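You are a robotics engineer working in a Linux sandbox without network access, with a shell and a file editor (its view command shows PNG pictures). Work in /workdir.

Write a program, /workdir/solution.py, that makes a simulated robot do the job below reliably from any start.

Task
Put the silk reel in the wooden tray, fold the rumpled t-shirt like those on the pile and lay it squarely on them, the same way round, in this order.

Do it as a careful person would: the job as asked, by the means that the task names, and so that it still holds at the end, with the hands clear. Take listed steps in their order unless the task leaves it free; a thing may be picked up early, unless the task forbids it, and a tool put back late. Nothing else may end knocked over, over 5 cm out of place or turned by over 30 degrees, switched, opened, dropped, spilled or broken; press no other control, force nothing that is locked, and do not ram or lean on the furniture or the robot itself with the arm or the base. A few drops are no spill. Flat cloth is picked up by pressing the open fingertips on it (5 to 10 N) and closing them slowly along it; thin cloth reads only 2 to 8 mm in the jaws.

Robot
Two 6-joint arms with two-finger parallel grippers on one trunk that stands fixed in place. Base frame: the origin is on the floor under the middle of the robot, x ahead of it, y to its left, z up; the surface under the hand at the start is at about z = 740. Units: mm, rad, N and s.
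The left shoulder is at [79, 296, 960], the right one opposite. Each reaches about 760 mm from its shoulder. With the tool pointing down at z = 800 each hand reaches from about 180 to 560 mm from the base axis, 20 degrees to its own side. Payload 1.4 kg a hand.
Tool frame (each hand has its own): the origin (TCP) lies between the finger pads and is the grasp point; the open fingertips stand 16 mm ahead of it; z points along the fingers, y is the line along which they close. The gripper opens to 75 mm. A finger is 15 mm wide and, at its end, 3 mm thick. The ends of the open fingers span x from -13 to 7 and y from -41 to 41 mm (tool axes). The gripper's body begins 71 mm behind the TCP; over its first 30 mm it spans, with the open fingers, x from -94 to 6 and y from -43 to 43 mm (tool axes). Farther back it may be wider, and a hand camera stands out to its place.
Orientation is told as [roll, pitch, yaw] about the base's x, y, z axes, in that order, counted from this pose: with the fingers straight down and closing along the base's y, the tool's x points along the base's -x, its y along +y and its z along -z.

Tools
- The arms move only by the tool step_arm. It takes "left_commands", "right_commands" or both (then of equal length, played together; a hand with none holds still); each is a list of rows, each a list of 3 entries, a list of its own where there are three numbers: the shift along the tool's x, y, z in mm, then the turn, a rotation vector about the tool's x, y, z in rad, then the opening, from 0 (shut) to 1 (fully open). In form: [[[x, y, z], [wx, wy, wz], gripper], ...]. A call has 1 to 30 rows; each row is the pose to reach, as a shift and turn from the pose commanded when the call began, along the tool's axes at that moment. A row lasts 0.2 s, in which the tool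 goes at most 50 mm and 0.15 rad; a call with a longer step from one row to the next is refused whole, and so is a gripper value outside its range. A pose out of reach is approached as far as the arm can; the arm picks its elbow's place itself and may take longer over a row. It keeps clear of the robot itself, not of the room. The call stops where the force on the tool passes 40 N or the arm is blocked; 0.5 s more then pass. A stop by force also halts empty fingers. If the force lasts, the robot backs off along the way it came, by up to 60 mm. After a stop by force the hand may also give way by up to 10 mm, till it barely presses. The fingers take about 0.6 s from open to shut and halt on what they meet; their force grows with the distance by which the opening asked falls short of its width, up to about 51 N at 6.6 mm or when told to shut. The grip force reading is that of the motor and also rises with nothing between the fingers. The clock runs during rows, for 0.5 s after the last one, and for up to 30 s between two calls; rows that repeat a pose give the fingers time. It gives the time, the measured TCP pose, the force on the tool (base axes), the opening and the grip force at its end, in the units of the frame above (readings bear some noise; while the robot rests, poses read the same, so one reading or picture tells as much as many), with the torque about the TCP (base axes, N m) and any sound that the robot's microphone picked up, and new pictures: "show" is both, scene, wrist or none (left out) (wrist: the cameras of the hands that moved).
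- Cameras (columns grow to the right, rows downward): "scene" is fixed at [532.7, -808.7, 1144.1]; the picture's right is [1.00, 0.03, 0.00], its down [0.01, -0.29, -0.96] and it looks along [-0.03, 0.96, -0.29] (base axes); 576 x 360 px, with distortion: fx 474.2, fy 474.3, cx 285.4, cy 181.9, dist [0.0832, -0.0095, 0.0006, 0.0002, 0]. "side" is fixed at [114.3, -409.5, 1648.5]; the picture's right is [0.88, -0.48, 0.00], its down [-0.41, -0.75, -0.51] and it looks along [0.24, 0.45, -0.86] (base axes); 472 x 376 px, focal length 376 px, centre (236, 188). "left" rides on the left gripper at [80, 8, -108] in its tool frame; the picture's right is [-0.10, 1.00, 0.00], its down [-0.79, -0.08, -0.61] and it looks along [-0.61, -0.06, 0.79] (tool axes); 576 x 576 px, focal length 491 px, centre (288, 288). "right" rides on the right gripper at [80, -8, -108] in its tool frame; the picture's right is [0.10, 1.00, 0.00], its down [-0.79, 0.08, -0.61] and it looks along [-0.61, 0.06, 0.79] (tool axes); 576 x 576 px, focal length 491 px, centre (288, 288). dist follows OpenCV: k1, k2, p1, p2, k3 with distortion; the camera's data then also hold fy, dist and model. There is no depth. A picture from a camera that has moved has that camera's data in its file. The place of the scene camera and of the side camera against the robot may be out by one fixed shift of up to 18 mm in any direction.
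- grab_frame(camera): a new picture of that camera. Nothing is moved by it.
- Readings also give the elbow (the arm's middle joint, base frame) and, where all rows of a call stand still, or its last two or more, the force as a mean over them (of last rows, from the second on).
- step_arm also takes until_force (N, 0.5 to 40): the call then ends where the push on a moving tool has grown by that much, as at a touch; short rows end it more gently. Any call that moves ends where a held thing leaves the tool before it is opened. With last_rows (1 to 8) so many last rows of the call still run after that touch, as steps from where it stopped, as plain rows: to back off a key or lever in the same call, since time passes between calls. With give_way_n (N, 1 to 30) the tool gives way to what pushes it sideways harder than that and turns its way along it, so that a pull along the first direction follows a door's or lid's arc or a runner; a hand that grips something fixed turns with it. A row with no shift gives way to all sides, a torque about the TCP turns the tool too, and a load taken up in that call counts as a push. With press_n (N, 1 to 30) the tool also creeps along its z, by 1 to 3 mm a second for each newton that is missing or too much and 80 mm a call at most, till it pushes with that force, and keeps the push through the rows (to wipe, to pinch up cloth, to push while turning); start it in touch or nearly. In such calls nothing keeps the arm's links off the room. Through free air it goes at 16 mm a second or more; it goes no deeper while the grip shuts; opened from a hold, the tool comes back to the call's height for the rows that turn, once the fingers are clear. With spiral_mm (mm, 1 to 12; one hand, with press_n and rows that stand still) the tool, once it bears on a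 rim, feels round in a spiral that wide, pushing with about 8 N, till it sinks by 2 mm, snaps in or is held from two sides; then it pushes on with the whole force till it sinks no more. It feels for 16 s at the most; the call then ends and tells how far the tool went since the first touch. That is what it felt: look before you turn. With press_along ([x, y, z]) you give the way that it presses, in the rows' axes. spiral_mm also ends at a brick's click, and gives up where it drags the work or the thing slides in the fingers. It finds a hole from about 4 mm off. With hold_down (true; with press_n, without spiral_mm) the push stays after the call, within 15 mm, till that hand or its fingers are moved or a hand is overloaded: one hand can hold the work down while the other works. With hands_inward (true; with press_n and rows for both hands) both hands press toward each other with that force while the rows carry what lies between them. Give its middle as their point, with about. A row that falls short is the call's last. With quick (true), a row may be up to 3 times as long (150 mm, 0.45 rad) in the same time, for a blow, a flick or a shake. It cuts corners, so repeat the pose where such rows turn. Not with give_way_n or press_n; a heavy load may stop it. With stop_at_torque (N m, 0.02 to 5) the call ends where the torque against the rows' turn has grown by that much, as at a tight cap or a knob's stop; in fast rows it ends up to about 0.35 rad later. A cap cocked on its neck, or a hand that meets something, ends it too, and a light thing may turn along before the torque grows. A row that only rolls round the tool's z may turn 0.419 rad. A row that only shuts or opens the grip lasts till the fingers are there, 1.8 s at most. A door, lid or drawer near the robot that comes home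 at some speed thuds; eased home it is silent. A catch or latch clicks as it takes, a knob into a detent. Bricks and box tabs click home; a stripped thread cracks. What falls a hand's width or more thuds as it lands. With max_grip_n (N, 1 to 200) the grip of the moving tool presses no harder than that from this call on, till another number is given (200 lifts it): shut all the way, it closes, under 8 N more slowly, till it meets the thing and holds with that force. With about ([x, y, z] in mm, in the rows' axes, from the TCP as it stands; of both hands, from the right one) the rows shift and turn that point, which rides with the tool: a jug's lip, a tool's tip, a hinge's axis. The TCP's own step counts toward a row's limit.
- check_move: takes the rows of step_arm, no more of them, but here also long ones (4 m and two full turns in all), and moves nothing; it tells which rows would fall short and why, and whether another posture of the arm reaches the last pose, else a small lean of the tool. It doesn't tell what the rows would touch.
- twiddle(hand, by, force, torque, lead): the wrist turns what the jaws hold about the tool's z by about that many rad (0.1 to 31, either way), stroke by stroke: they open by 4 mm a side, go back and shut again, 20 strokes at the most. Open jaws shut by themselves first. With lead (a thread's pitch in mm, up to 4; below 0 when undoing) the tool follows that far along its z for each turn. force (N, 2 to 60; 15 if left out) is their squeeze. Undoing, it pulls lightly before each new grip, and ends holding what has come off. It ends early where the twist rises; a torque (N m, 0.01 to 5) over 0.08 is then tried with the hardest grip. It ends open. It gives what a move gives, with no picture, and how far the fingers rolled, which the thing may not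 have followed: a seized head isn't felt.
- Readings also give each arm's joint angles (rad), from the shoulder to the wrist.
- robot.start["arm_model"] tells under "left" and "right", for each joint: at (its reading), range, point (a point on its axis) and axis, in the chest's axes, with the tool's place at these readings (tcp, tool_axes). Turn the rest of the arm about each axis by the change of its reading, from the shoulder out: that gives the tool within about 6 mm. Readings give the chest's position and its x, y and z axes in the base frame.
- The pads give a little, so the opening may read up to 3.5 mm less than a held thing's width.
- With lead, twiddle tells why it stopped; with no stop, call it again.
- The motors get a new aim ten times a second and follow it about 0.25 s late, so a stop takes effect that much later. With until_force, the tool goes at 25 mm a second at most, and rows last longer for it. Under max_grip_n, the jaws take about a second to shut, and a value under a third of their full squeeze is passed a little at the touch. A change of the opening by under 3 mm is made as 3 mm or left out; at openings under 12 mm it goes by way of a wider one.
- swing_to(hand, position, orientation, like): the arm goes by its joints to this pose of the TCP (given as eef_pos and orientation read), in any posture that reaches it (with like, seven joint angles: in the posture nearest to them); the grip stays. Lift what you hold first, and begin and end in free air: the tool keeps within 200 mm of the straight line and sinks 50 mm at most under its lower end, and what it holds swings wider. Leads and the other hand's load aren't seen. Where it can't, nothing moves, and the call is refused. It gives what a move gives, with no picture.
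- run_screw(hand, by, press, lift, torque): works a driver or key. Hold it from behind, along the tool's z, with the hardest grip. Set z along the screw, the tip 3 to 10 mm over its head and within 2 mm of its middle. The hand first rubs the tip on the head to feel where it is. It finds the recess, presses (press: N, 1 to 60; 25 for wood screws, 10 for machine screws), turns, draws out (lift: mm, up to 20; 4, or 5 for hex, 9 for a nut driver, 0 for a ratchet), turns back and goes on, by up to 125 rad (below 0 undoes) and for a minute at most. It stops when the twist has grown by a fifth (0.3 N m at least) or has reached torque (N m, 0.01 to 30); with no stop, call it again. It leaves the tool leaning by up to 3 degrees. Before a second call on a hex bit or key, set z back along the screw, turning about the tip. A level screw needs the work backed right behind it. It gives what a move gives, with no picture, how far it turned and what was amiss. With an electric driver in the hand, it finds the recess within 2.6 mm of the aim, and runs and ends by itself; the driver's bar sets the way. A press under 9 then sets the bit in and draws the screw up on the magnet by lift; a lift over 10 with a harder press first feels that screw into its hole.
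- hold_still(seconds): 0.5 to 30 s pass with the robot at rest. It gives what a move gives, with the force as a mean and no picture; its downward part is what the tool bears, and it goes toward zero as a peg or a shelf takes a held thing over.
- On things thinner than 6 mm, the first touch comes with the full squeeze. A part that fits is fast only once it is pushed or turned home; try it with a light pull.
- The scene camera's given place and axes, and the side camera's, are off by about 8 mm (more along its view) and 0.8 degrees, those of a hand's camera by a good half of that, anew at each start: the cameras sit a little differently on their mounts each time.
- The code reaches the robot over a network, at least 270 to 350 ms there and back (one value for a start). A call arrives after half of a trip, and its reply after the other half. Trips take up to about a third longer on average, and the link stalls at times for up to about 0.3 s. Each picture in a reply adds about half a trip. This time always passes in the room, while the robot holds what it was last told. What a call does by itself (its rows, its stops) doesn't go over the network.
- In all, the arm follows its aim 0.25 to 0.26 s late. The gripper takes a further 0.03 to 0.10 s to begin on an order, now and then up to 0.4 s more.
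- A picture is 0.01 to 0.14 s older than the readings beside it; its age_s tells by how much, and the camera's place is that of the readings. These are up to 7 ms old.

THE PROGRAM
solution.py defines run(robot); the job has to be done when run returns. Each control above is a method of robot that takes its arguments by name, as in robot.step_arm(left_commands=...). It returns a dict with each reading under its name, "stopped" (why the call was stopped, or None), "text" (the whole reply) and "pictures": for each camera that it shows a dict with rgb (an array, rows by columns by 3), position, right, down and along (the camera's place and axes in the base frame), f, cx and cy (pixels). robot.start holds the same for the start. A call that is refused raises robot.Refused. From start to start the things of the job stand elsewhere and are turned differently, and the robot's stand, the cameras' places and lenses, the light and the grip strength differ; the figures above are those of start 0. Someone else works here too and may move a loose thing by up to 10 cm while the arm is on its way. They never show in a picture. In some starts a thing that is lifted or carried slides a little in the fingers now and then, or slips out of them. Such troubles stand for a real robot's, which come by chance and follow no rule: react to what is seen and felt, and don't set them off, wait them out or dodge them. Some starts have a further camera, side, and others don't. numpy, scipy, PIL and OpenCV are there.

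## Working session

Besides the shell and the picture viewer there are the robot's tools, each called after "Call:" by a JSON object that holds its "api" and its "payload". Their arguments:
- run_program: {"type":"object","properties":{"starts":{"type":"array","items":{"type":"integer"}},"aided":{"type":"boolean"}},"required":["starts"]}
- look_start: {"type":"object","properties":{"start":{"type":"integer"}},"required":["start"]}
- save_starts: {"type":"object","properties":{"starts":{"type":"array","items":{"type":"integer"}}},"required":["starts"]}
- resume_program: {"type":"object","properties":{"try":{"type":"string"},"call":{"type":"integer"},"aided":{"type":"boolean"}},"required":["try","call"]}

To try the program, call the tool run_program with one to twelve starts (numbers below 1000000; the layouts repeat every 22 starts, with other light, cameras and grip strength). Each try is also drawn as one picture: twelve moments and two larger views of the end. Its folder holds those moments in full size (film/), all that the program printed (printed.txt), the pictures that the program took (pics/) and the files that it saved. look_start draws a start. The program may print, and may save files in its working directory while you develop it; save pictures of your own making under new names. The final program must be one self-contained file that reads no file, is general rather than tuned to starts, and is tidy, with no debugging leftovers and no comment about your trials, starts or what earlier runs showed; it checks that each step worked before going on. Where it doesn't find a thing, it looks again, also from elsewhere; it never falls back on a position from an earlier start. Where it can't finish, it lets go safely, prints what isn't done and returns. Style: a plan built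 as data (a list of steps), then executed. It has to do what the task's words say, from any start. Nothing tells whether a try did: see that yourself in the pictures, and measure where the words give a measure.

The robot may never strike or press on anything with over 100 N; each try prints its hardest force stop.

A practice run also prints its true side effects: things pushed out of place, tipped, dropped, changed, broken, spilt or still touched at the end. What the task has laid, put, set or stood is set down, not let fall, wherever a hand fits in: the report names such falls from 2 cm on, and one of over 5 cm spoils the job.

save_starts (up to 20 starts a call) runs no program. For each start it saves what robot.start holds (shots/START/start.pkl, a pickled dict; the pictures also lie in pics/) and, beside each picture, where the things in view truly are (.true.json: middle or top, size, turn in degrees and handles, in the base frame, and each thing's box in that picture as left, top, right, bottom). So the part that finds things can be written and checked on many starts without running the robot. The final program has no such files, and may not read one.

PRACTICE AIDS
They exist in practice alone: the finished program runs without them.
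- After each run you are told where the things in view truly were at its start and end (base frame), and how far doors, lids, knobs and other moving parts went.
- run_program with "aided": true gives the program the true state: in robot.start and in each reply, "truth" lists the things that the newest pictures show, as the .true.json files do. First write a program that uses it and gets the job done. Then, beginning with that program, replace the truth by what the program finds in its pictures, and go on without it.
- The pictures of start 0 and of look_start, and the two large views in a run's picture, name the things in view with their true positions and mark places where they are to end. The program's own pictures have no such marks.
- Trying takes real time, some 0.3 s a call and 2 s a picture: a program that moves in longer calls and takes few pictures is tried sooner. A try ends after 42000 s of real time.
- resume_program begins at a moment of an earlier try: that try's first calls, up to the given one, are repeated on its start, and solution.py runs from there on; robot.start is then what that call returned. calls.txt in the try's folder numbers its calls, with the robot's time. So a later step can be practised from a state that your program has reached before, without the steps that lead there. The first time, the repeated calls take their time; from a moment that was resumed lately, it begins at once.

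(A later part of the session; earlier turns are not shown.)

```bash
cd /workdir/dev; ls; wc -l src/*; tail -5 x1.py
```

```text
base0.py
bot1.py
build.sh
cal0.py
cal1.py
cal2.py
checks.pkl
col.pkl
col.py
colr.pkl
cs.py
ed.py
exp1.py
exp10.py
exp11.py
exp12.py
exp13.py
exp14.py
exp2.py
exp3.py
exp4.py
exp5.py
exp6.py
exp7.py
exp8.py
exp9.py
fake.py
fitcol.py
fitcol2.py
fitcol3.py
geo.pkl
geo0.pkl
geo1.pkl
harness.py
kin0.py
kp.py
layouts.json
lg.sh
lr.sh
m_005_start2.pkl
m_005_start3.pkl
m_005_start37.pkl
m_005_start9.pkl
mktruth.py
mm.py
mont.py
old
q1.py
queue.txt
rec.py
room.py
rr.py
scene0.png
scene1.png
show.py
side0.png
side1.png
src
summ.py
t.png
t1.png
t2.png
t_005_start2.png
t_005_start3.png
t_005_start37.png
t_005_start9.png
tc.py
tcal.py
tcol.py
tcol2.py
tcol3.py
tcolr.py
tf.py
tf2.py
tfail.py
tfail2.py
tfail3.py
tgeo.py
tgeo2.py
th.py
tips.py
tk.py
tm.py
tplace.py
tplan.py
tpost.py
tr1.py
tr2.py
tsag.py
tside.py
vis.py
w.png
x1.py
x1_plans.txt
x2.py
xcommon.py
xfold.py
xgrip.py
xres.py
zs.py
   27 src/00_head.py
  129 src/10_geometry.py
  166 src/12_paths.py
   89 src/20_views.py
  134 src/30_calib.py
  199 src/40_rig.py
  104 src/50_map.py
  132 src/60_find.py
  109 src/70_reel.py
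  110 src/80_cloth.py
  221 src/82_fold.py
   75 src/90_plan.py
 1495 total
            src, label, letters, code = (lines[0] + ' ').split(' ', 3); log(src, label, code); restore(job, src, label); seen = 'resumed'
        else: letters, code = PLANS.get(START, PLANS[None]); log(code)
        exec(code, globals()); steps(job, letters, seen)
    except Exception: log(traceback.format_exc()[-600:])
PLANS = {None: ("SRABCD", ""), **{s: ("SRABCD", "D.update(apart=18)") for s in (1,3,9,13,17,20)}}
```

```bash
cd /workdir/dev; cat src/82_fold.py src/80_cloth.py src/90_plan.py
```

```text
# ---------------------------------------------------------------- folding the shirt
# The shirt is hung by its right fold line and laid face down, which folds that side in. Then the other side is
# folded in, and the shoulders over to the hem. The strip's frame points to the collar; in it the left hand works
# at the lesser coordinates.

SLEEVE = np.array([(108, 165), (81, 115), (0, 0), (-82, 62), (-68, 90)], float)   # about its tip, toward the collar
CORNER = np.array([(110, 0), (0, 0), (0, 110)], float)                            # side seam and hem
FOOTPRINT = dotted(np.array([(200, 105), (-222, 105), (-222, -160), (-40, -160), (92, -245), (222, -57), (222, 57)]), 40)
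WIDTH = 174.0
HARDEST_AT_FIRST = [((-186, -270, 345), (186, -270, 345)), ((-186, 88, 8), (186, 88, 8)),
                    ((-200, -142, 0), (88, -230, 0)), ((-180, -142, 85), (108, -230, 85)), ((170, -80, 0, 0.1), (170, 80, 0))]
HARDEST_AT_LAST = [((330, -80, 165, 0.1), (330, 80, 165)), ((30, -78, 0), (30, 78, 0))]
A = dict(tab=28, opening=32, ropening=42, inset=9, force=9, least=1.5, drag=15)
B = dict(down=10, inset=12, opening=26, hem_inset=10, hem_opening=26, loop=(8, 18), gap=16, sweep=28, end=16,
         arc=((0.15, 0.3), (0.4, 0.5), (0.62, 0.46), (0.82, 0.22), (1, 0)))
C = dict(back=18, inset=12, opening=36, force=8, gap=24, sweep=42, outward=12, lag=19, less=81, high=165, aside=0, twist=1.65, inward=10,
         arc=((0.2, 160, 0), (0.42, 140, 0), (0.62, 95, 0), (0.82, 55, 0.1), (0.97, 36, 0.9), (1, 24, 1)))
D = dict(inset=24, opening=54, force=9, length=158, least=5.7, left=0, gap=40, ridge=22, slack=8, edge=-114, turn=0, pull=4, end=18,
         sweep=0, apart=0, arc=((0.02, 1.12, 0.6), (0.15, 0.92, 0.6), (0.42, 0.7, 0.55), (0.72, 0.45, 0.5), (0.95, 0.24, 0.4)))


def find_side(outline, collar):
    """The frames of the sleeve and of the hem's corner that lie flat on the right of a shirt seen with its collar ahead."""
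    sleeve, miss = fit_edge(SLEEVE, outline, outline[::3], collar + np.radians(np.arange(-40, 41, 5)))
    near = outline[np.linalg.norm(outline - sleeve.at(-290, 100), axis=1) < 130]
    if miss > 6 or not len(near):
        raise Trouble("the shirt shows no flat sleeve")
    corner, miss = fit_edge(CORNER, outline, near, sleeve.angle + np.radians(np.arange(-40, 36, 5)))
    if miss > 6:
        raise Trouble("the shirt shows no flat corner")
    return sleeve, corner


def efforts(arms, frames, pairs):
    """For each frame, how hard the hands find pairs of places (along, across, height) in it; at height 0 they pinch."""
    def goal(hand, frame, a, u, h, turn=np.pi):
        slack = (1, 1, 0.15, 0.12, 0.02) if h == 0 else (2, 2, 2, 0.8, 2)
        return Goal(at_height(frame.at(a, u), h), wrap(frame.angle + turn), 0.1, slack)

    return sum(postures(arms, [{hand: goal(hand, frame, *place) for hand, place in zip(HANDS, pair)} for frame in frames])[1]
               for pair in pairs)


def place_for_strip(job):
    """Where to lay the shirt and where to draw its hem to, clear of the other things and with every fold in reach."""
    others = job.others | (painted(job.tray.frame.placed(box(TRAY_SIZE))) > 0)
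    frames = [Frame(middle, np.radians(angle)) for angle in range(-175, -100, 10)
              for middle in np.mgrid[440:561:20, -110:111:20].reshape(2, -1).T]
    costs = crowding(read_map(clearance(others), np.array([f.placed(FOOTPRINT) for f in frames])).min(axis=1), 30, 8)
    costs += [crowding(f.at(186, -255 - A["drag"])[0], 220, 12) for f in frames]
    hopeful = np.argsort(costs)[:160]
    costs = costs[hopeful] + efforts(job.rig.arms, [frames[i] for i in hopeful], HARDEST_AT_FIRST)
    choices = [(costs[i], frames[hopeful[i]], a) for i in np.argsort(costs)[:50] for a in (-70, -45, -20, 5)]
    hems = [Frame(frame.at(a, 0), frame.angle) for _, frame, a in choices]
    best = np.argmin([choice[0] for choice in choices] + efforts(job.rig.arms, hems, HARDEST_AT_LAST))
    return choices[best][1], hems[best].origin


def lies_face_up(job):
    frame = Frame(job.shirt.mean(axis=0), 0.0)
    see_shirt(job, frame, (((90, 110), (100, -140)), ((-110, 90), (-110, -130))), 3)
    return area(job.shirt) > 80000


def turn_face_down(job):
    rig = job.rig
    sleeve, corner = find_side(job.shirt, 0.0)
    job.strip, job.landing = place_for_strip(job)
    strip = job.strip
    tab = float(np.clip(220 - corner.at(0, 61)[0], A["tab"], 50))
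    askew = np.clip((290 - corner.at(tab, 61)[0]) / 300, 0, 0.15)       # the wrist needs room in front of the trunk
    far = np.clip((reach("right", sleeve.at(104, 158)) - 600) / 80, 0, 1)       # slanting fingers need a wider bite
    spots = {"left": spot(corner.at(0, 61), -corner.along, tab, A["opening"], wrap(corner.angle - askew)),
             "right": spot(sleeve.at(104, 158), sleeve.along, A["inset"] - 3 * far, A["ropening"] + 14 * far, wrap(sleeve.angle))}
    station = {hand: taken.goal for hand, taken in pinch(rig, spots, A["force"], 3, A["least"]).items()}
    span = 429 - A["inset"] - tab

    def line(frame, u, h, slack=0):
        return {hand: Goal(at_height(frame.at(a, u), h), frame.angle, 0.0, CARRY)
                for hand, a in zip(HANDS, (186 - span + slack, 186))}

    start, angle = (station["left"].p + station["right"].p)[:2] / 2, heading(station["right"].p - station["left"].p)
    swing = [line(Frame(start + (strip.at(0, -262 - A["drag"]) - start) * s ** 2 + np.sin(np.pi * s) * np.array([50, -40]),
                        angle + (strip.angle - angle) * s), 0, h, 10)
             for s, h in ((0.03, 270), (0.15, 375), (0.3, 375), (0.45, 375), (0.6, 375), (0.8, 375), (1, 375))]
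    rig.move(lifted(station, 110, CARRY), *swing, speed=160, rest=3)
    check_hold(rig)
    d = A["drag"]
    rig.move(*(line(strip, u, h) for u, h in ((-260 - d, 350), (-192 - d * A.get("late", 1), 290), (-70 - d * A.get("later", 0.5), 190), (30, 90), (75, 28), (88, 8))), speed=120)
    let_go(rig, 20.0)


def lies_face_down(job):
    see_shirt(job, job.strip, (((-160, -90), (170, 40)), ((130, -150), (-120, 50))), 4)
    points = job.strip.of(job.shirt)
    slope, edge = np.polyfit(*np.transpose([(a, span_at(points, a)[1]) for a in range(-170, 171, 20)]), 1)
    job.strip = Frame(job.strip.at(0, edge - WIDTH / 2), job.strip.angle + np.arctan(slope))
    return 95000 < area(job.shirt) < 130000 and np.ptp(points[:, 0]) > 400


def fold_other_side(job):
    rig, strip = job.rig, job.strip
    sleeve, corner = find_side(job.shirt, strip.angle)
    cuff = unit(SLEEVE[3])
    spots = {"left": spot(corner.at(18, 0), -corner.across, B["hem_inset"], B["hem_opening"], wrap(corner.angle + np.pi)),
             "right": spot(sleeve.placed(B["down"] * cuff), -strip.across, B["inset"], B["opening"], wrap(strip.angle + np.pi))}
    taken = pinch(rig, spots, 7, 3)
    stations = [{} for _ in B["arc"]]
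    for hand, loop in zip(HANDS, B["loop"]):
        goal = taken[hand].goal
        flap = -WIDTH / 2 - strip.of(goal.p)[1] - taken[hand].opening / 2
        for station, (share, rise) in zip(stations, B["arc"]):
            place = goal.p[:2] + share * (2 * flap - loop) * strip.across
            station[hand] = goal._replace(p=at_height(place, B["end"] + rise * flap), slack=CARRY)
    rig.move(*stations, speed=110)
    check_hold(rig)
    let_go(rig, B["gap"], B["sweep"] * strip.across)


def fit_strip(job, ends, length):
    """Sets the strip's frame between its long sides, with the origin on its straight end."""
    shape = np.array([(-ends * length, 90), (0, 90), (0, -90), (-ends * length, -90)], float)
    end = ends * np.max(ends * job.strip.of(job.shirt)[:, 0])
    origins = job.strip.placed(np.mgrid[-30:31:5, -30:31:5].reshape(2, -1).T + [end, 0])
    return fit_edge(shape, job.shirt, origins, job.strip.angle + np.radians(np.arange(-20, 21, 4)))


def is_a_strip(job):
    see_shirt(job, job.strip, (((-160, -40), (170, 40)), ((150, -60), (-120, 50))), 8)
    job.hem, miss = fit_strip(job, -1, 360)
    return miss < 12 and np.ptp(job.hem.of(job.shirt)[:, 1]) < WIDTH + 45


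def drift(view, hem, sides):
    """How far to the left of its frame the strip's end lies, as seen past the shut fingers."""
    past_fingers = cv2.fillPoly(np.ones(view.rgb.shape[:2], np.uint8), [np.array(SHUT_FINGERS)], 0)
    shifts = np.arange(-80, 81)

    def seen(layer, u):
        band = hem.placed(np.stack(np.meshgrid(np.arange(10, 115, 3), u + shifts), axis=-1))
        return view.read(layer * past_fingers, at_height(band, 5))

    edges = sum(seen(view.colours.cloth, side - out * gap) * seen(view.colours.table, side + out * gap)
                for side, out in zip(sides, (-1, 1)) for gap in (3, 6, 10, 15, 20))
    return shifts[np.argmax(edges.mean(axis=1) - 0.002 * abs(shifts - 10))]


def fold_in_half(job):
    rig, hem = job.rig, job.hem
    points, spots = hem.of(job.shirt), {}
    yaws = {"left": wrap(hem.angle + 0.1), "right": wrap(hem.angle + np.pi)}
    for index, hand in enumerate(HANDS):
        side = span_at(points, points[:, 0].max() - 60)[index]
        a = span_at(points, side + SIDE[hand] * 16, 1)[1] - C["back"]
        spots[hand] = spot(hem.at(a, span_at(points, a - 10)[index]), -SIDE[hand] * hem.across, C["inset"], C["opening"], yaws[hand])
    held = {hand: hem.of(taken.goal.p) for hand, taken in pinch(rig, spots, C["force"], 8).items()}
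    start, middle = np.mean(list(held.values()), axis=0)
    pitch = {hand: angles_of(rig.pose(hand).R)[1] for hand in HANDS}

    def hold(a, h, turn, aside=0.0, twist=0.0):
        station = {}
        for hand, (own, u) in held.items():
            ahead, higher = (own - start) * direction(np.pi * turn)
            place = at_height(hem.at(a + ahead, u + aside + SIDE[hand] * C["inward"] * min(twist + 0.4, 1)), h + higher)
            station[hand] = Goal(place, yaws[hand] + SIDE[hand] * twist * C["twist"], 0.1, (0.7, 0.7, 0.15, 0.4, 1.0))
        return station

    landing, high = hem.of(job.landing)[0], C["high"]
    far, end = landing + start - C["less"], landing + C["lag"]
    rig.move(hold(start - 4, 40, 0.1), hold(start + 0.3 * (far - start), 0.8 * high, 0.25), hold(far, high, 0.3),
             speed=100, rest=2, show="wrist")
    check_hold(rig)
    sides = span_at(points, 45)
    aside = drift(rig.views()[1], Frame(hem.at(landing, 0), hem.angle), sides) + np.mean(sides) - middle + C["aside"]
    hanging(job, rig.views(), aside)
    rig.move(*(hold(far + (end - far) * share, h, 0.3 + 0.7 * share, aside * min(0.3 + share, 1), twist)
               for share, h, twist in C["arc"]), speed=100)
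    check_hold(rig)
    let_go(rig, C["gap"], -C["sweep"] * hem.along, -C["outward"] * hem.across)
    job.strip = Frame(hem.at(end + 55, middle + aside), hem.angle)


def is_folded(job):
    see_shirt(job, job.strip, (((-70, -60), (70, 90)), ((70, -90), (-70, 60))), 14)
    job.fold, miss = fit_strip(job, 1, 170)
    length, width = np.ptp(job.fold.of(job.shirt), axis=0)
    return miss < 12 and length < 275 and width < WIDTH + 70


def lay_on_pile(job):
    rig, fold, length, ridge = job.rig, job.fold, D["length"], D["ridge"]
    job.pile = locate(rig, "pile", find_pile, job.pile, PILE_HEIGHT)
    sides = span_at(fold.of(job.shirt), -length)
    spots = {hand: spot(fold.at(-length, u), -SIDE[hand] * fold.across, D["inset"], D["opening"], wrap(fold.angle + np.pi))
             for hand, u in zip(HANDS, sides)}
    taken = pinch(rig, spots, D["force"], 12, D["least"])
    middle = np.mean([t.goal.p[:2] for t in taken.values()], axis=0)
    half = norm(taken["left"].goal.p[:2] - middle) - D["slack"]
    leaves = {hand: np.append(ridge * fold.along, 0) @ rig.pose(hand).R for hand in HANDS}
    pile = job.pile.frame
    start, target = Frame(middle, fold.angle), Frame(pile.at(D["edge"], D["left"]), wrap(pile.angle) - np.pi + D["turn"])

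    def hold(frame, a, h, tilt=0.6, share=1.0):
        return {hand: Goal(at_height(frame.at(a, -SIDE[hand] * half), h), wrap(frame.angle + np.pi), tilt, CARRY, share * leaves[hand])
                for hand in HANDS}

    free = length - ridge
    high = free + 80
    rig.move(hold(start, 30, 60, 0.3), hold(start, 80, 160, 0.4), hold(start, 110, high), speed=120, rest=1)
    check_hold(rig)
    between = Frame((start.at(110, 0) + target.at(-60, 0)) / 2, target.angle)
    rig.move(hold(between, 0, high), hold(target, 0, high), speed=150, rest=3)
    rig.move(*(hold(target, -a * free, PILE_HEIGHT + h * free, tilt) for a, h, tilt in D["arc"]),
             hold(target, -length - D["pull"], PILE_HEIGHT + D["end"], 0.3, 0), speed=100)
    let_go(rig, D["gap"], D["sweep"] * pile.along, D["apart"] * pile.across)


def lies_on_pile(job):
    return True


# ---------------------------------------------------------------- handling cloth
# A spot is a goal for a pinch, measured from a place on the cloth's edge where "out" points away from the cloth.

Spot = namedtuple("Spot", "goal edge out opening")
HOVER = (4, 4, 0.2, 0.12, 0.06)


def spot(edge, out, inset, opening, yaw):
    return Spot(Goal(at_height(edge - inset * out, 0), yaw, 0.1, LEVEL), edge, out, opening)


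def edge_shift(view, spot, level):
    """How much farther out than expected the view shows the spot's edge."""
    steps = np.arange(-30, 31.0)
    band = Frame(spot.edge, heading(spot.out)).placed(np.stack(np.meshgrid(steps, np.arange(-4, 5.0)), axis=-1))
    cloth, table = (view.read(layer, at_height(band, level)).mean(axis=0) for layer in (view.colours.cloth, view.colours.table))
    agreement = np.cumsum(cloth - table)
    best = agreement.argmax()
    if agreement[best] < 4 or agreement[best] - agreement[-1] < 2:
        raise Trouble("the edge of the shirt is not where it was")
    return steps[best] + 0.5


def press_and_close(rig, station, force, level):
    """Presses the open fingertips on the cloth and closes them along it; takes that up again if a layer slips."""
    rig.move(lifted(station, 2 * level + 6), speed=150)
    arms = {hand: rig.arms[hand] for hand in station}
    for _ in range(3):
        try:
            rig.move(station, speed=100)
            rig.play({hand: [arm.told + share * (arm.pressing(force) - arm.told) for share in (0.2, 0.4, 0.6, 0.8, 1, 1)]
                      for hand, arm in arms.items()})
            steps = max(int(max(arm.opening for arm in arms.values()) - 7) // 8, 0)
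            return rig.play({hand: [arm.told] * (steps + 1) for hand, arm in arms.items()},
                            {hand: [*np.linspace(arm.opening, min(arm.opening, 14), steps + 1)[1:], 0.0]
                             for hand, arm in arms.items()})
        except Stopped as stop:
            if "left the tool" not in str(stop):
                raise
            for hand, arm in arms.items():
                arm.opening = rig.width(hand) * (rig.width(hand) > 12)


def pinch(rig, spots, force, level, least=1.5):
    """Pinches up cloth that lies about level mm high; a hand that misses tries again with a wider bite.

    Returns the spots as they were taken."""
    taken, waiting = {}, list(spots)
    for wider in (0, 6, 12):
        for hand in waiting:
            rig.open_with_next_move([hand], min(spots[hand].opening + wider, OPEN))
        edges = {hand: spots[hand].goal._replace(p=at_height((spots[hand].edge + spots[hand].goal.p[:2]) / 2, level)) for hand in waiting}
        views = rig.look(shifted(rig.backed_off(edges, 85), 0, HOVER))
        for hand in waiting:
            goal, _, out, opening = spots[hand]
            shift = (edge_shift(views[hand], spots[hand], level) - wider / 2) * out
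            taken[hand] = spots[hand]._replace(goal=goal._replace(p=goal.p + [*shift, 0]), opening=opening + wider)
            rig.arms[hand].held_from = lifted({hand: taken[hand].goal}, level + 8)[hand]
        station = {hand: taken[hand].goal for hand in waiting}
        try:
            press_and_close(rig, station, force, level)
            rig.move(lifted(station, 10), speed=60)
        except Stopped:
            rig.move(lifted(station, 10), speed=60)
        waiting = [hand for hand in station if not least <= rig.width(hand) < 20]
        if not waiting:
            return taken
        rig.set_jaws(waiting, [24.0])
        rig.move(lifted(rig.goals(waiting), 30))
    raise Trouble("the fingers get no hold of the shirt")


def let_go(rig, opening, sweep=np.zeros(2), apart=np.zeros(2)):
    """Opens both hands a little, strokes the pinched ridge flat along the sweep, and draws them up."""
    rig.set_jaws(HANDS, [opening])
    swept = {hand: goal._replace(p=goal.p + [*(sweep + SIDE[hand] * apart), 2], slack=CARRY) for hand, goal in rig.goals().items()}
    rig.move(swept, lifted(swept, 25), lifted(swept, 80), speed=120)
    rig.open_with_next_move()


def see_shirt(job, frame, targets, level):
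    """Looks at pairs of places of a frame, then at whatever part of the shirt was not in view; notes its outline."""
    rig, views = job.rig, []
    for pair in targets:
        views += rig.look({hand: watching(hand, frame.at(*place), level) for hand, place in zip(HANDS, pair)}).values()
    beside_pile = clearance(painted(job.pile.frame.placed(FOLDED))) > 22
    for _ in range(3):
        seen = TableMap(views, level)
        found = outlines(solid(seen.cloth & beside_pile, 4), 15000)
        if not found:
            views += gaze(rig, SURVEY)
            continue
        job.shirt = found[0]
        cut = job.shirt[read_map(clearance(solid(~seen.seen, 6)), job.shirt) < 5]
        if len(cut) < 12:
            return
        place = cut[len(cut) // 2]
        views.append(rig.look(alone(nearer_hand(place), watching(nearer_hand(place), place, level)))[nearer_hand(place)])
    if not found:
        raise Trouble("the shirt is not to be seen")


def span_at(points, a, axis=0):
    """The least and the greatest of the other coordinate where an outline crosses a line."""
    other = points[abs(points[:, axis] - a) < 6, 1 - axis]
    if not len(other):
        raise Trouble("the shirt has lost its shape")
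    return other.min(), other.max()


# ---------------------------------------------------------------- the plan


class Job:
    """The robot, and what was last seen of each thing."""

    def __init__(self, robot):
        self.rig = Rig(robot)
        self.views = self.rig.views()
        self.room = self.others = self.reel = self.tray = self.pile = self.shirt = None
        self.strip = self.landing = self.hem = self.fold = None
        self.matches = 0


def survey(job):
    """Looks over the table with both hands, and learns from the pictures where the hands truly are."""
    rig = job.rig
    rig.restart()
    job.views += gaze(rig, OUTSKIRTS if job.room else SURVEY)
    job.matches = calibrate(rig.arms, job.views)
    job.room = TableMap(job.views)
    job.reel, job.tray, job.pile = (find(job.views) for find in (find_reel, find_tray, find_pile))
    job.shirt = next(iter(outlines(solid(job.room.cloth, 4), 60000)), None)


def knows_the_table(job):
    if job.matches < 30 or any(thing is None for thing in (job.reel, job.tray, job.pile, job.shirt)):
        return False
    to_be_moved = painted(job.shirt) | painted(job.reel.frame.origin + box(np.array([60, 60])))
    job.others = job.room.taken() & (clearance(to_be_moved) > 12)
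    across = to_places(np.argwhere(solid(job.room.table, 10))[:, ::-1])[:, 1]
    for hand, arm in job.rig.arms.items():
        arm.side_room = max(SIDE_ROOM, np.max(SIDE[hand] * across))
        arm.pile = at_height(job.pile.frame.origin, -100), np.append(abs(FOLDED @ job.pile.frame.axes).max(axis=0) + 8, 100 + PILE_HEIGHT + 15)
    return True


# A step: what it achieves, the look that tells whether it can begin, the deed, the look that tells whether it worked.
Step = namedtuple("Step", "aim ready deed done tries")
PLAN = [
    Step("find the things on the table", None, survey, knows_the_table, 3),
    Step("put the silk reel in the tray", sees_reel_and_tray, put_reel_in_tray, reel_is_in_tray, 5),
    Step("lay the t-shirt face down with one side folded in", lies_face_up, turn_face_down, lies_face_down, 3),
    Step("fold in its other side", lies_face_down, fold_other_side, is_a_strip, 3),
    Step("fold it in half", is_a_strip, fold_in_half, is_folded, 3),
    Step("lay it on the pile", is_folded, lay_on_pile, lies_on_pile, 3),
]


def carry_out(job, step, just_seen):
    """Tries a step, each time after a fresh look, until it is seen to have worked. Returns whether it did."""
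    for attempt in range(step.tries):
        try:
            if step.ready and (attempt or step.ready is not just_seen) and not step.ready(job):
                return False
            step.deed(job)
            if step.done(job):
                return True
            print(f"Did not manage to {step.aim}.")
        except (Trouble, job.rig.robot.Refused) as trouble:
            print(f"Could not {step.aim}: {trouble}.")
            let_go_safely(job.rig)
    return False


def run(robot):
    job, just_seen = Job(robot), None
    for index, step in enumerate(PLAN):
        if not carry_out(job, step, just_seen):
            print("Not done:", "; ".join(left.aim for left in PLAN[index:]))
            return
        just_seen = step.done
    print("The reel is in the tray, and the t-shirt lies folded on the pile.")
```

Call:
{"api": "run_program", "payload": {"starts": [0,1,2,3,5,9,11,13,15,17,19,20], "aided": true}}

```text
start 0: the program ran to its end; ended at 368 s after 190 calls; force stops 0; side effects: none; picture: runs/083_start0/film.png
truly, at the start (base frame, mm): silk reel middle [666.0, -145.0, 761.0], turned -50.0 degrees; wooden tray top [285.0, 405.0, 744.0], turned -107.0 degrees; rumpled t-shirt middle [372.0, 119.0, 748.0], its own corners (two of the hem, then the upper outer ends) [[300.0, 270.0, 742.0], [173.0, 49.0, 742.0], [415.0, -121.0, 743.0], [429.0, 317.0, 741.0]], the middle of its top edge [547.0, 110.0, 742.0], 67% lying open; folded yellow t-shirt middle [338.0, -267.0, 771.0], turned -89.0 degrees; folded yellow t-shirt middle [349.0, -274.0, 750.0], turned -91.0 degrees; neck disc middle [319.0, -555.0, 744.0], turned -90.0 degrees; wooden tray middle [285.0, 405.0, 750.0], turned -107.0 degrees
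truly, at the end (base frame, mm): silk reel middle [289.0, 415.0, 766.0], turned 54.0 degrees; wooden tray top [285.0, 405.0, 744.0], turned -107.0 degrees; rumpled t-shirt middle [337.0, -274.0, 796.0], its own corners (two of the hem, then the upper outer ends) [[415.0, -231.0, 798.0], [384.0, -314.0, 787.0], [363.0, -231.0, 801.0], [373.0, -284.0, 786.0]], the middle of its top edge [447.0, -253.0, 783.0], 27% lying open; wooden tray middle [285.0, 405.0, 750.0], turned -107.0 degrees; folded yellow t-shirt middle [338.0, -267.0, 771.0], turned -89.0 degrees; folded yellow t-shirt middle [349.0, -274.0, 750.0], turned -91.0 degrees

start 1: the program ran to its end; ended at 291 s after 150 calls; force stops 0; side effects: none; picture: runs/083_start1/film.png
truly, at the start (base frame, mm): silk reel middle [574.0, -149.0, 761.0], turned 67.0 degrees; wooden tray top [288.0, 479.0, 744.0], turned -112.0 degrees; rumpled t-shirt middle [382.0, 200.0, 748.0], its own corners (two of the hem, then the upper outer ends) [[281.0, 334.0, 742.0], [202.0, 91.0, 742.0], [473.0, -26.0, 743.0], [398.0, 406.0, 741.0]], the middle of its top edge [555.0, 227.0, 742.0], 67% lying open; folded yellow t-shirt middle [338.0, -217.0, 771.0], turned -89.0 degrees; neck disc middle [319.0, -505.0, 744.0], turned -90.0 degrees; folded yellow t-shirt middle [349.0, -224.0, 750.0], turned -91.0 degrees; wooden tray middle [288.0, 479.0, 750.0], turned -112.0 degrees
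truly, at the end (base frame, mm): silk reel middle [283.0, 483.0, 766.0], turned -177.0 degrees; wooden tray top [289.0, 481.0, 744.0], turned -112.0 degrees; rumpled t-shirt middle [331.0, -215.0, 795.0], its own corners (two of the hem, then the upper outer ends) [[419.0, -142.0, 786.0], [348.0, -260.0, 787.0], [341.0, -183.0, 788.0], [390.0, -196.0, 792.0]], the middle of its top edge [407.0, -202.0, 783.0], 30% lying open; folded yellow t-shirt middle [338.0, -217.0, 771.0], turned -89.0 degrees; wooden tray middle [289.0, 481.0, 750.0], turned -112.0 degrees; folded yellow t-shirt middle [349.0, -224.0, 750.0], turned -91.0 degrees

start 2: the program ran to its end; ended at 341 s after 182 calls; force stops 0; side effects: none; picture: runs/083_start2/film.png
truly, at the start (base frame, mm): silk reel middle [514.0, -280.0, 761.0], turned -87.0 degrees; wooden tray top [375.0, 512.0, 744.0], turned -126.0 degrees; rumpled t-shirt middle [383.0, 158.0, 748.0], its own corners (two of the hem, then the upper outer ends) [[304.0, 306.0, 742.0], [188.0, 79.0, 742.0], [438.0, -79.0, 743.0], [431.0, 359.0, 741.0]], the middle of its top edge [559.0, 158.0, 742.0], 67% lying open; folded yellow t-shirt middle [338.0, -267.0, 771.0], turned -89.0 degrees; folded yellow t-shirt middle [349.0, -274.0, 750.0], turned -91.0 degrees; neck disc middle [319.0, -555.0, 744.0], turned -90.0 degrees; wooden tray middle [375.0, 512.0, 750.0], turned -126.0 degrees
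truly, at the end (base frame, mm): silk reel middle [380.0, 512.0, 766.0], turned 3.0 degrees; wooden tray top [375.0, 512.0, 744.0], turned -126.0 degrees; rumpled t-shirt middle [321.0, -274.0, 797.0], its own corners (two of the hem, then the upper outer ends) [[430.0, -220.0, 788.0], [396.0, -319.0, 786.0], [317.0, -258.0, 803.0], [303.0, -284.0, 795.0]], the middle of its top edge [428.0, -242.0, 787.0], 26% lying open; folded yellow t-shirt middle [338.0, -267.0, 771.0], turned -89.0 degrees; wooden tray middle [375.0, 512.0, 750.0], turned -126.0 degrees; folded yellow t-shirt middle [349.0, -274.0, 750.0], turned -91.0 degrees

start 3: the program ran to its end; ended at 330 s after 169 calls; force stops 0; side effects: none; picture: runs/083_start3/film.png
truly, at the start (base frame, mm): silk reel middle [546.0, -187.0, 761.0], turned -90.0 degrees; wooden tray top [260.0, 352.0, 744.0], turned -127.0 degrees; rumpled t-shirt middle [408.0, 34.0, 748.0], its own corners (two of the hem, then the upper outer ends) [[295.0, 159.0, 742.0], [238.0, -90.0, 742.0], [519.0, -182.0, 743.0], [405.0, 241.0, 741.0]], the middle of its top edge [578.0, 77.0, 742.0], 67% lying open; folded yellow t-shirt middle [338.0, -367.0, 771.0], turned -89.0 degrees; folded yellow t-shirt middle [349.0, -374.0, 750.0], turned -91.0 degrees; wooden tray middle [260.0, 352.0, 750.0], turned -127.0 degrees
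truly, at the end (base frame, mm): silk reel middle [257.0, 364.0, 766.0], turned 41.0 degrees; wooden tray top [260.0, 352.0, 744.0], turned -127.0 degrees; rumpled t-shirt middle [327.0, -375.0, 797.0], its own corners (two of the hem, then the upper outer ends) [[404.0, -298.0, 792.0], [392.0, -399.0, 787.0], [338.0, -348.0, 803.0], [355.0, -382.0, 792.0]], the middle of its top edge [437.0, -356.0, 788.0], 28% lying open; wooden tray middle [260.0, 352.0, 750.0], turned -127.0 degrees; folded yellow t-shirt middle [338.0, -367.0, 771.0], turned -89.0 degrees; folded yellow t-shirt middle [349.0, -374.0, 750.0], turned -91.0 degrees

start 5: the program ran to its end; ended at 364 s after 197 calls; force stops 0; side effects: none; picture: runs/083_start5/film.png
truly, at the start (base frame, mm): silk reel middle [602.0, -231.0, 761.0], turned 72.0 degrees; rumpled t-shirt middle [392.0, 162.0, 748.0], its own corners (two of the hem, then the upper outer ends) [[314.0, 311.0, 742.0], [197.0, 83.0, 742.0], [446.0, -75.0, 743.0], [441.0, 363.0, 741.0]], the middle of its top edge [568.0, 161.0, 742.0], 67% lying open; folded yellow t-shirt middle [338.0, -267.0, 771.0], turned -89.0 degrees; folded yellow t-shirt middle [349.0, -274.0, 750.0], turned -91.0 degrees; neck disc middle [319.0, -555.0, 744.0], turned -90.0 degrees; wooden tray middle [353.0, 463.0, 750.0], turned -72.0 degrees
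truly, at the end (base frame, mm): silk reel middle [352.0, 466.0, 766.0], turned 123.0 degrees; wooden tray top [353.0, 463.0, 744.0], turned -72.0 degrees; rumpled t-shirt middle [330.0, -266.0, 796.0], its own corners (two of the hem, then the upper outer ends) [[422.0, -232.0, 794.0], [356.0, -315.0, 786.0], [341.0, -245.0, 807.0], [359.0, -262.0, 786.0]], the middle of its top edge [442.0, -260.0, 783.0], 29% lying open; folded yellow t-shirt middle [338.0, -267.0, 771.0], turned -89.0 degrees; wooden tray middle [353.0, 463.0, 750.0], turned -72.0 degrees; folded yellow t-shirt middle [349.0, -274.0, 750.0], turned -91.0 degrees; neck disc middle [319.0, -555.0, 744.0], turned -90.0 degrees

start 9: the program ran to its end; ended at 312 s after 160 calls; force stops 0; side effects: none; picture: runs/083_start9/film.png
truly, at the start (base frame, mm): silk reel middle [542.0, -431.0, 761.0], turned -139.0 degrees; wooden tray top [340.0, 280.0, 744.0], turned -100.0 degrees; rumpled t-shirt middle [365.0, -30.0, 748.0], its own corners (two of the hem, then the upper outer ends) [[290.0, 121.0, 742.0], [167.0, -103.0, 742.0], [412.0, -268.0, 743.0], [418.0, 170.0, 741.0]], the middle of its top edge [540.0, -35.0, 742.0], 67% lying open; folded yellow t-shirt middle [338.0, -417.0, 771.0], turned -89.0 degrees; folded yellow t-shirt middle [349.0, -424.0, 750.0], turned -91.0 degrees; wooden tray middle [340.0, 280.0, 750.0], turned -100.0 degrees; shoulder piece middle [222.0, -705.0, 753.0], turned -77.0 degrees; neck disc middle [319.0, -705.0, 744.0], turned -90.0 degrees
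truly, at the end (base frame, mm): silk reel middle [341.0, 293.0, 766.0], turned -56.0 degrees; wooden tray top [340.0, 280.0, 744.0], turned -100.0 degrees; rumpled t-shirt middle [321.0, -434.0, 798.0], its own corners (two of the hem, then the upper outer ends) [[383.0, -404.0, 783.0], [390.0, -464.0, 783.0], [316.0, -442.0, 787.0], [343.0, -353.0, 783.0]], the middle of its top edge [439.0, -413.0, 783.0], 31% lying open; wooden tray middle [340.0, 280.0, 750.0], turned -100.0 degrees; folded yellow t-shirt middle [338.0, -417.0, 771.0], turned -89.0 degrees; folded yellow t-shirt middle [349.0, -424.0, 750.0], turned -91.0 degrees; neck disc middle [319.0, -705.0, 744.0], turned -90.0 degrees

start 11: the program ran to its end; ended at 307 s after 157 calls; force stops 0; side effects: none; picture: runs/083_start11/film.png
truly, at the start (base frame, mm): silk reel middle [650.0, 27.0, 761.0], turned -135.0 degrees; wooden tray top [365.0, 481.0, 744.0], turned -117.0 degrees; rumpled t-shirt middle [396.0, 198.0, 748.0], its own corners (two of the hem, then the upper outer ends) [[297.0, 333.0, 742.0], [215.0, 91.0, 742.0], [484.0, -29.0, 743.0], [415.0, 403.0, 742.0]], the middle of its top edge [570.0, 223.0, 742.0], 67% lying open; folded yellow t-shirt middle [338.0, -217.0, 771.0], turned -89.0 degrees; folded yellow t-shirt middle [349.0, -224.0, 750.0], turned -91.0 degrees; wooden tray middle [365.0, 481.0, 750.0], turned -117.0 degrees; neck disc middle [319.0, -505.0, 744.0], turned -90.0 degrees
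truly, at the end (base frame, mm): silk reel middle [370.0, 489.0, 766.0], turned -79.0 degrees; wooden tray top [365.0, 481.0, 744.0], turned -117.0 degrees; rumpled t-shirt middle [321.0, -228.0, 798.0], its own corners (two of the hem, then the upper outer ends) [[358.0, -192.0, 783.0], [358.0, -256.0, 789.0], [317.0, -242.0, 786.0], [320.0, -171.0, 782.0]], the middle of its top edge [450.0, -192.0, 783.0], 30% lying open; folded yellow t-shirt middle [338.0, -217.0, 771.0], turned -89.0 degrees; wooden tray middle [365.0, 481.0, 750.0], turned -117.0 degrees; folded yellow t-shirt middle [349.0, -224.0, 750.0], turned -91.0 degrees

start 13: the program ran to its end; ended at 310 s after 153 calls; force stops 0; side effects: none; picture: runs/083_start13/film.png
truly, at the start (base frame, mm): silk reel middle [580.0, -335.0, 761.0], turned -115.0 degrees; wooden tray top [361.0, 220.0, 744.0], turned -62.0 degrees; rumpled t-shirt middle [443.0, -45.0, 748.0], its own corners (two of the hem, then the upper outer ends) [[372.0, 107.0, 742.0], [244.0, -115.0, 742.0], [485.0, -285.0, 743.0], [501.0, 153.0, 741.0]], the middle of its top edge [618.0, -55.0, 742.0], 68% lying open; wooden tray middle [361.0, 220.0, 750.0], turned -62.0 degrees; folded yellow t-shirt middle [388.0, -467.0, 771.0], turned -89.0 degrees; folded yellow t-shirt middle [399.0, -474.0, 750.0], turned -91.0 degrees
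truly, at the end (base frame, mm): silk reel middle [365.0, 224.0, 766.0], turned -49.0 degrees; wooden tray top [361.0, 220.0, 744.0], turned -62.0 degrees; rumpled t-shirt middle [365.0, -481.0, 799.0], its own corners (two of the hem, then the upper outer ends) [[413.0, -474.0, 792.0], [424.0, -509.0, 783.0], [344.0, -459.0, 787.0], [376.0, -413.0, 782.0]], the middle of its top edge [484.0, -457.0, 786.0], 28% lying open; folded yellow t-shirt middle [388.0, -467.0, 771.0], turned -89.0 degrees; wooden tray middle [361.0, 220.0, 750.0], turned -62.0 degrees; folded yellow t-shirt middle [399.0, -474.0, 750.0], turned -91.0 degrees

start 15: the program ran to its end; ended at 338 s after 170 calls; force stops 0; side effects: none; picture: runs/083_start15/film.png
truly, at the start (base frame, mm): silk reel middle [532.0, -309.0, 761.0], turned 12.0 degrees; wooden tray top [266.0, 271.0, 744.0], turned -117.0 degrees; rumpled t-shirt middle [411.0, 54.0, 748.0], its own corners (two of the hem, then the upper outer ends) [[331.0, 202.0, 742.0], [216.0, -26.0, 742.0], [467.0, -183.0, 743.0], [458.0, 255.0, 741.0]], the middle of its top edge [586.0, 55.0, 742.0], 67% lying open; wooden tray middle [266.0, 271.0, 750.0], turned -117.0 degrees; folded yellow t-shirt middle [338.0, -367.0, 771.0], turned -89.0 degrees; folded yellow t-shirt middle [349.0, -374.0, 750.0], turned -91.0 degrees
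truly, at the end (base frame, mm): silk reel middle [268.0, 275.0, 766.0], turned 82.0 degrees; wooden tray top [266.0, 271.0, 744.0], turned -117.0 degrees; rumpled t-shirt middle [330.0, -365.0, 797.0], its own corners (two of the hem, then the upper outer ends) [[423.0, -341.0, 787.0], [394.0, -387.0, 790.0], [358.0, -336.0, 807.0], [362.0, -370.0, 787.0]], the middle of its top edge [441.0, -360.0, 792.0], 27% lying open; folded yellow t-shirt middle [338.0, -367.0, 771.0], turned -89.0 degrees; wooden tray middle [266.0, 271.0, 750.0], turned -117.0 degrees; folded yellow t-shirt middle [349.0, -374.0, 750.0], turned -91.0 degrees; shoulder piece middle [222.0, -655.0, 753.0], turned -77.0 degrees; neck disc middle [319.0, -655.0, 744.0], turned -90.0 degrees

start 17: the program ran to its end; ended at 334 s after 171 calls; force stops 0; side effects: none; picture: runs/083_start17/film.png
truly, at the start (base frame, mm): silk reel middle [583.0, -304.0, 761.0], turned -170.0 degrees; wooden tray top [341.0, 375.0, 744.0], turned -100.0 degrees; rumpled t-shirt middle [459.0, 52.0, 748.0], its own corners (two of the hem, then the upper outer ends) [[404.0, 210.0, 742.0], [254.0, 4.0, 742.0], [476.0, -191.0, 743.0], [538.0, 243.0, 741.0]], the middle of its top edge [632.0, 24.0, 742.0], 67% lying open; folded yellow t-shirt middle [388.0, -367.0, 771.0], turned -89.0 degrees; wooden tray middle [341.0, 375.0, 750.0], turned -100.0 degrees; folded yellow t-shirt middle [399.0, -374.0, 750.0], turned -91.0 degrees; shoulder piece middle [272.0, -655.0, 753.0], turned -77.0 degrees; neck disc middle [369.0, -655.0, 744.0], turned -90.0 degrees
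truly, at the end (base frame, mm): silk reel middle [345.0, 376.0, 766.0], turned -86.0 degrees; wooden tray top [341.0, 375.0, 744.0], turned -100.0 degrees; rumpled t-shirt middle [370.0, -369.0, 797.0], its own corners (two of the hem, then the upper outer ends) [[436.0, -327.0, 793.0], [439.0, -372.0, 792.0], [395.0, -325.0, 803.0], [401.0, -406.0, 794.0]], the middle of its top edge [482.0, -354.0, 783.0], 26% lying open; wooden tray middle [341.0, 375.0, 750.0], turned -100.0 degrees; folded yellow t-shirt middle [388.0, -367.0, 771.0], turned -89.0 degrees; folded yellow t-shirt middle [399.0, -374.0, 750.0], turned -91.0 degrees

start 19: the program ran to its end; ended at 363 s after 195 calls; force stops 0; side effects: none; picture: runs/083_start19/film.png
truly, at the start (base frame, mm): silk reel middle [572.0, -228.0, 761.0], turned -115.0 degrees; wooden tray top [401.0, 534.0, 744.0], turned -55.0 degrees; rumpled t-shirt middle [431.0, 155.0, 748.0], its own corners (two of the hem, then the upper outer ends) [[353.0, 304.0, 742.0], [236.0, 77.0, 742.0], [484.0, -82.0, 743.0], [480.0, 356.0, 741.0]], the middle of its top edge [607.0, 154.0, 742.0], 67% lying open; shoulder piece middle [272.0, -505.0, 753.0], turned -77.0 degrees; neck disc middle [369.0, -505.0, 744.0], turned -90.0 degrees; folded yellow t-shirt middle [388.0, -217.0, 771.0], turned -89.0 degrees; folded yellow t-shirt middle [399.0, -224.0, 750.0], turned -91.0 degrees; wooden tray middle [401.0, 534.0, 750.0], turned -55.0 degrees; form slice middle [368.0, -622.0, 753.0], turned -95.0 degrees; form slice middle [468.0, -622.0, 753.0], turned -97.0 degrees
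truly, at the end (base frame, mm): silk reel middle [397.0, 539.0, 766.0], turned -32.0 degrees; wooden tray top [401.0, 534.0, 744.0], turned -55.0 degrees; rumpled t-shirt middle [380.0, -210.0, 796.0], its own corners (two of the hem, then the upper outer ends) [[476.0, -162.0, 792.0], [433.0, -246.0, 787.0], [418.0, -174.0, 799.0], [410.0, -222.0, 786.0]], the middle of its top edge [484.0, -206.0, 783.0], 27% lying open; folded yellow t-shirt middle [388.0, -217.0, 771.0], turned -89.0 degrees; folded yellow t-shirt middle [399.0, -224.0, 750.0], turned -91.0 degrees; wooden tray middle [401.0, 534.0, 750.0], turned -55.0 degrees

start 20: the program ran to its end; ended at 305 s after 162 calls; force stops 0; side effects: none; picture: runs/083_start20/film.png
truly, at the start (base frame, mm): silk reel middle [573.0, -294.0, 761.0], turned 109.0 degrees; wooden tray top [333.0, 214.0, 744.0], turned -97.0 degrees; rumpled t-shirt middle [443.0, -1.0, 748.0], its own corners (two of the hem, then the upper outer ends) [[357.0, 144.0, 742.0], [251.0, -89.0, 742.0], [508.0, -235.0, 743.0], [481.0, 202.0, 741.0]], the middle of its top edge [618.0, 7.0, 742.0], 68% lying open; folded yellow t-shirt middle [388.0, -417.0, 771.0], turned -89.0 degrees; folded yellow t-shirt middle [399.0, -424.0, 750.0], turned -91.0 degrees; wooden tray middle [333.0, 214.0, 750.0], turned -97.0 degrees
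truly, at the end (base frame, mm): silk reel middle [332.0, 219.0, 766.0], turned 172.0 degrees; wooden tray top [333.0, 214.0, 744.0], turned -97.0 degrees; rumpled t-shirt middle [376.0, -417.0, 795.0], its own corners (two of the hem, then the upper outer ends) [[453.0, -380.0, 791.0], [461.0, -430.0, 789.0], [395.0, -371.0, 806.0], [428.0, -413.0, 788.0]], the middle of its top edge [481.0, -398.0, 783.0], 27% lying open; folded yellow t-shirt middle [389.0, -415.0, 771.0], turned -88.0 degrees; wooden tray middle [333.0, 214.0, 750.0], turned -97.0 degrees; folded yellow t-shirt middle [400.0, -422.0, 750.0], turned -91.0 degrees
```

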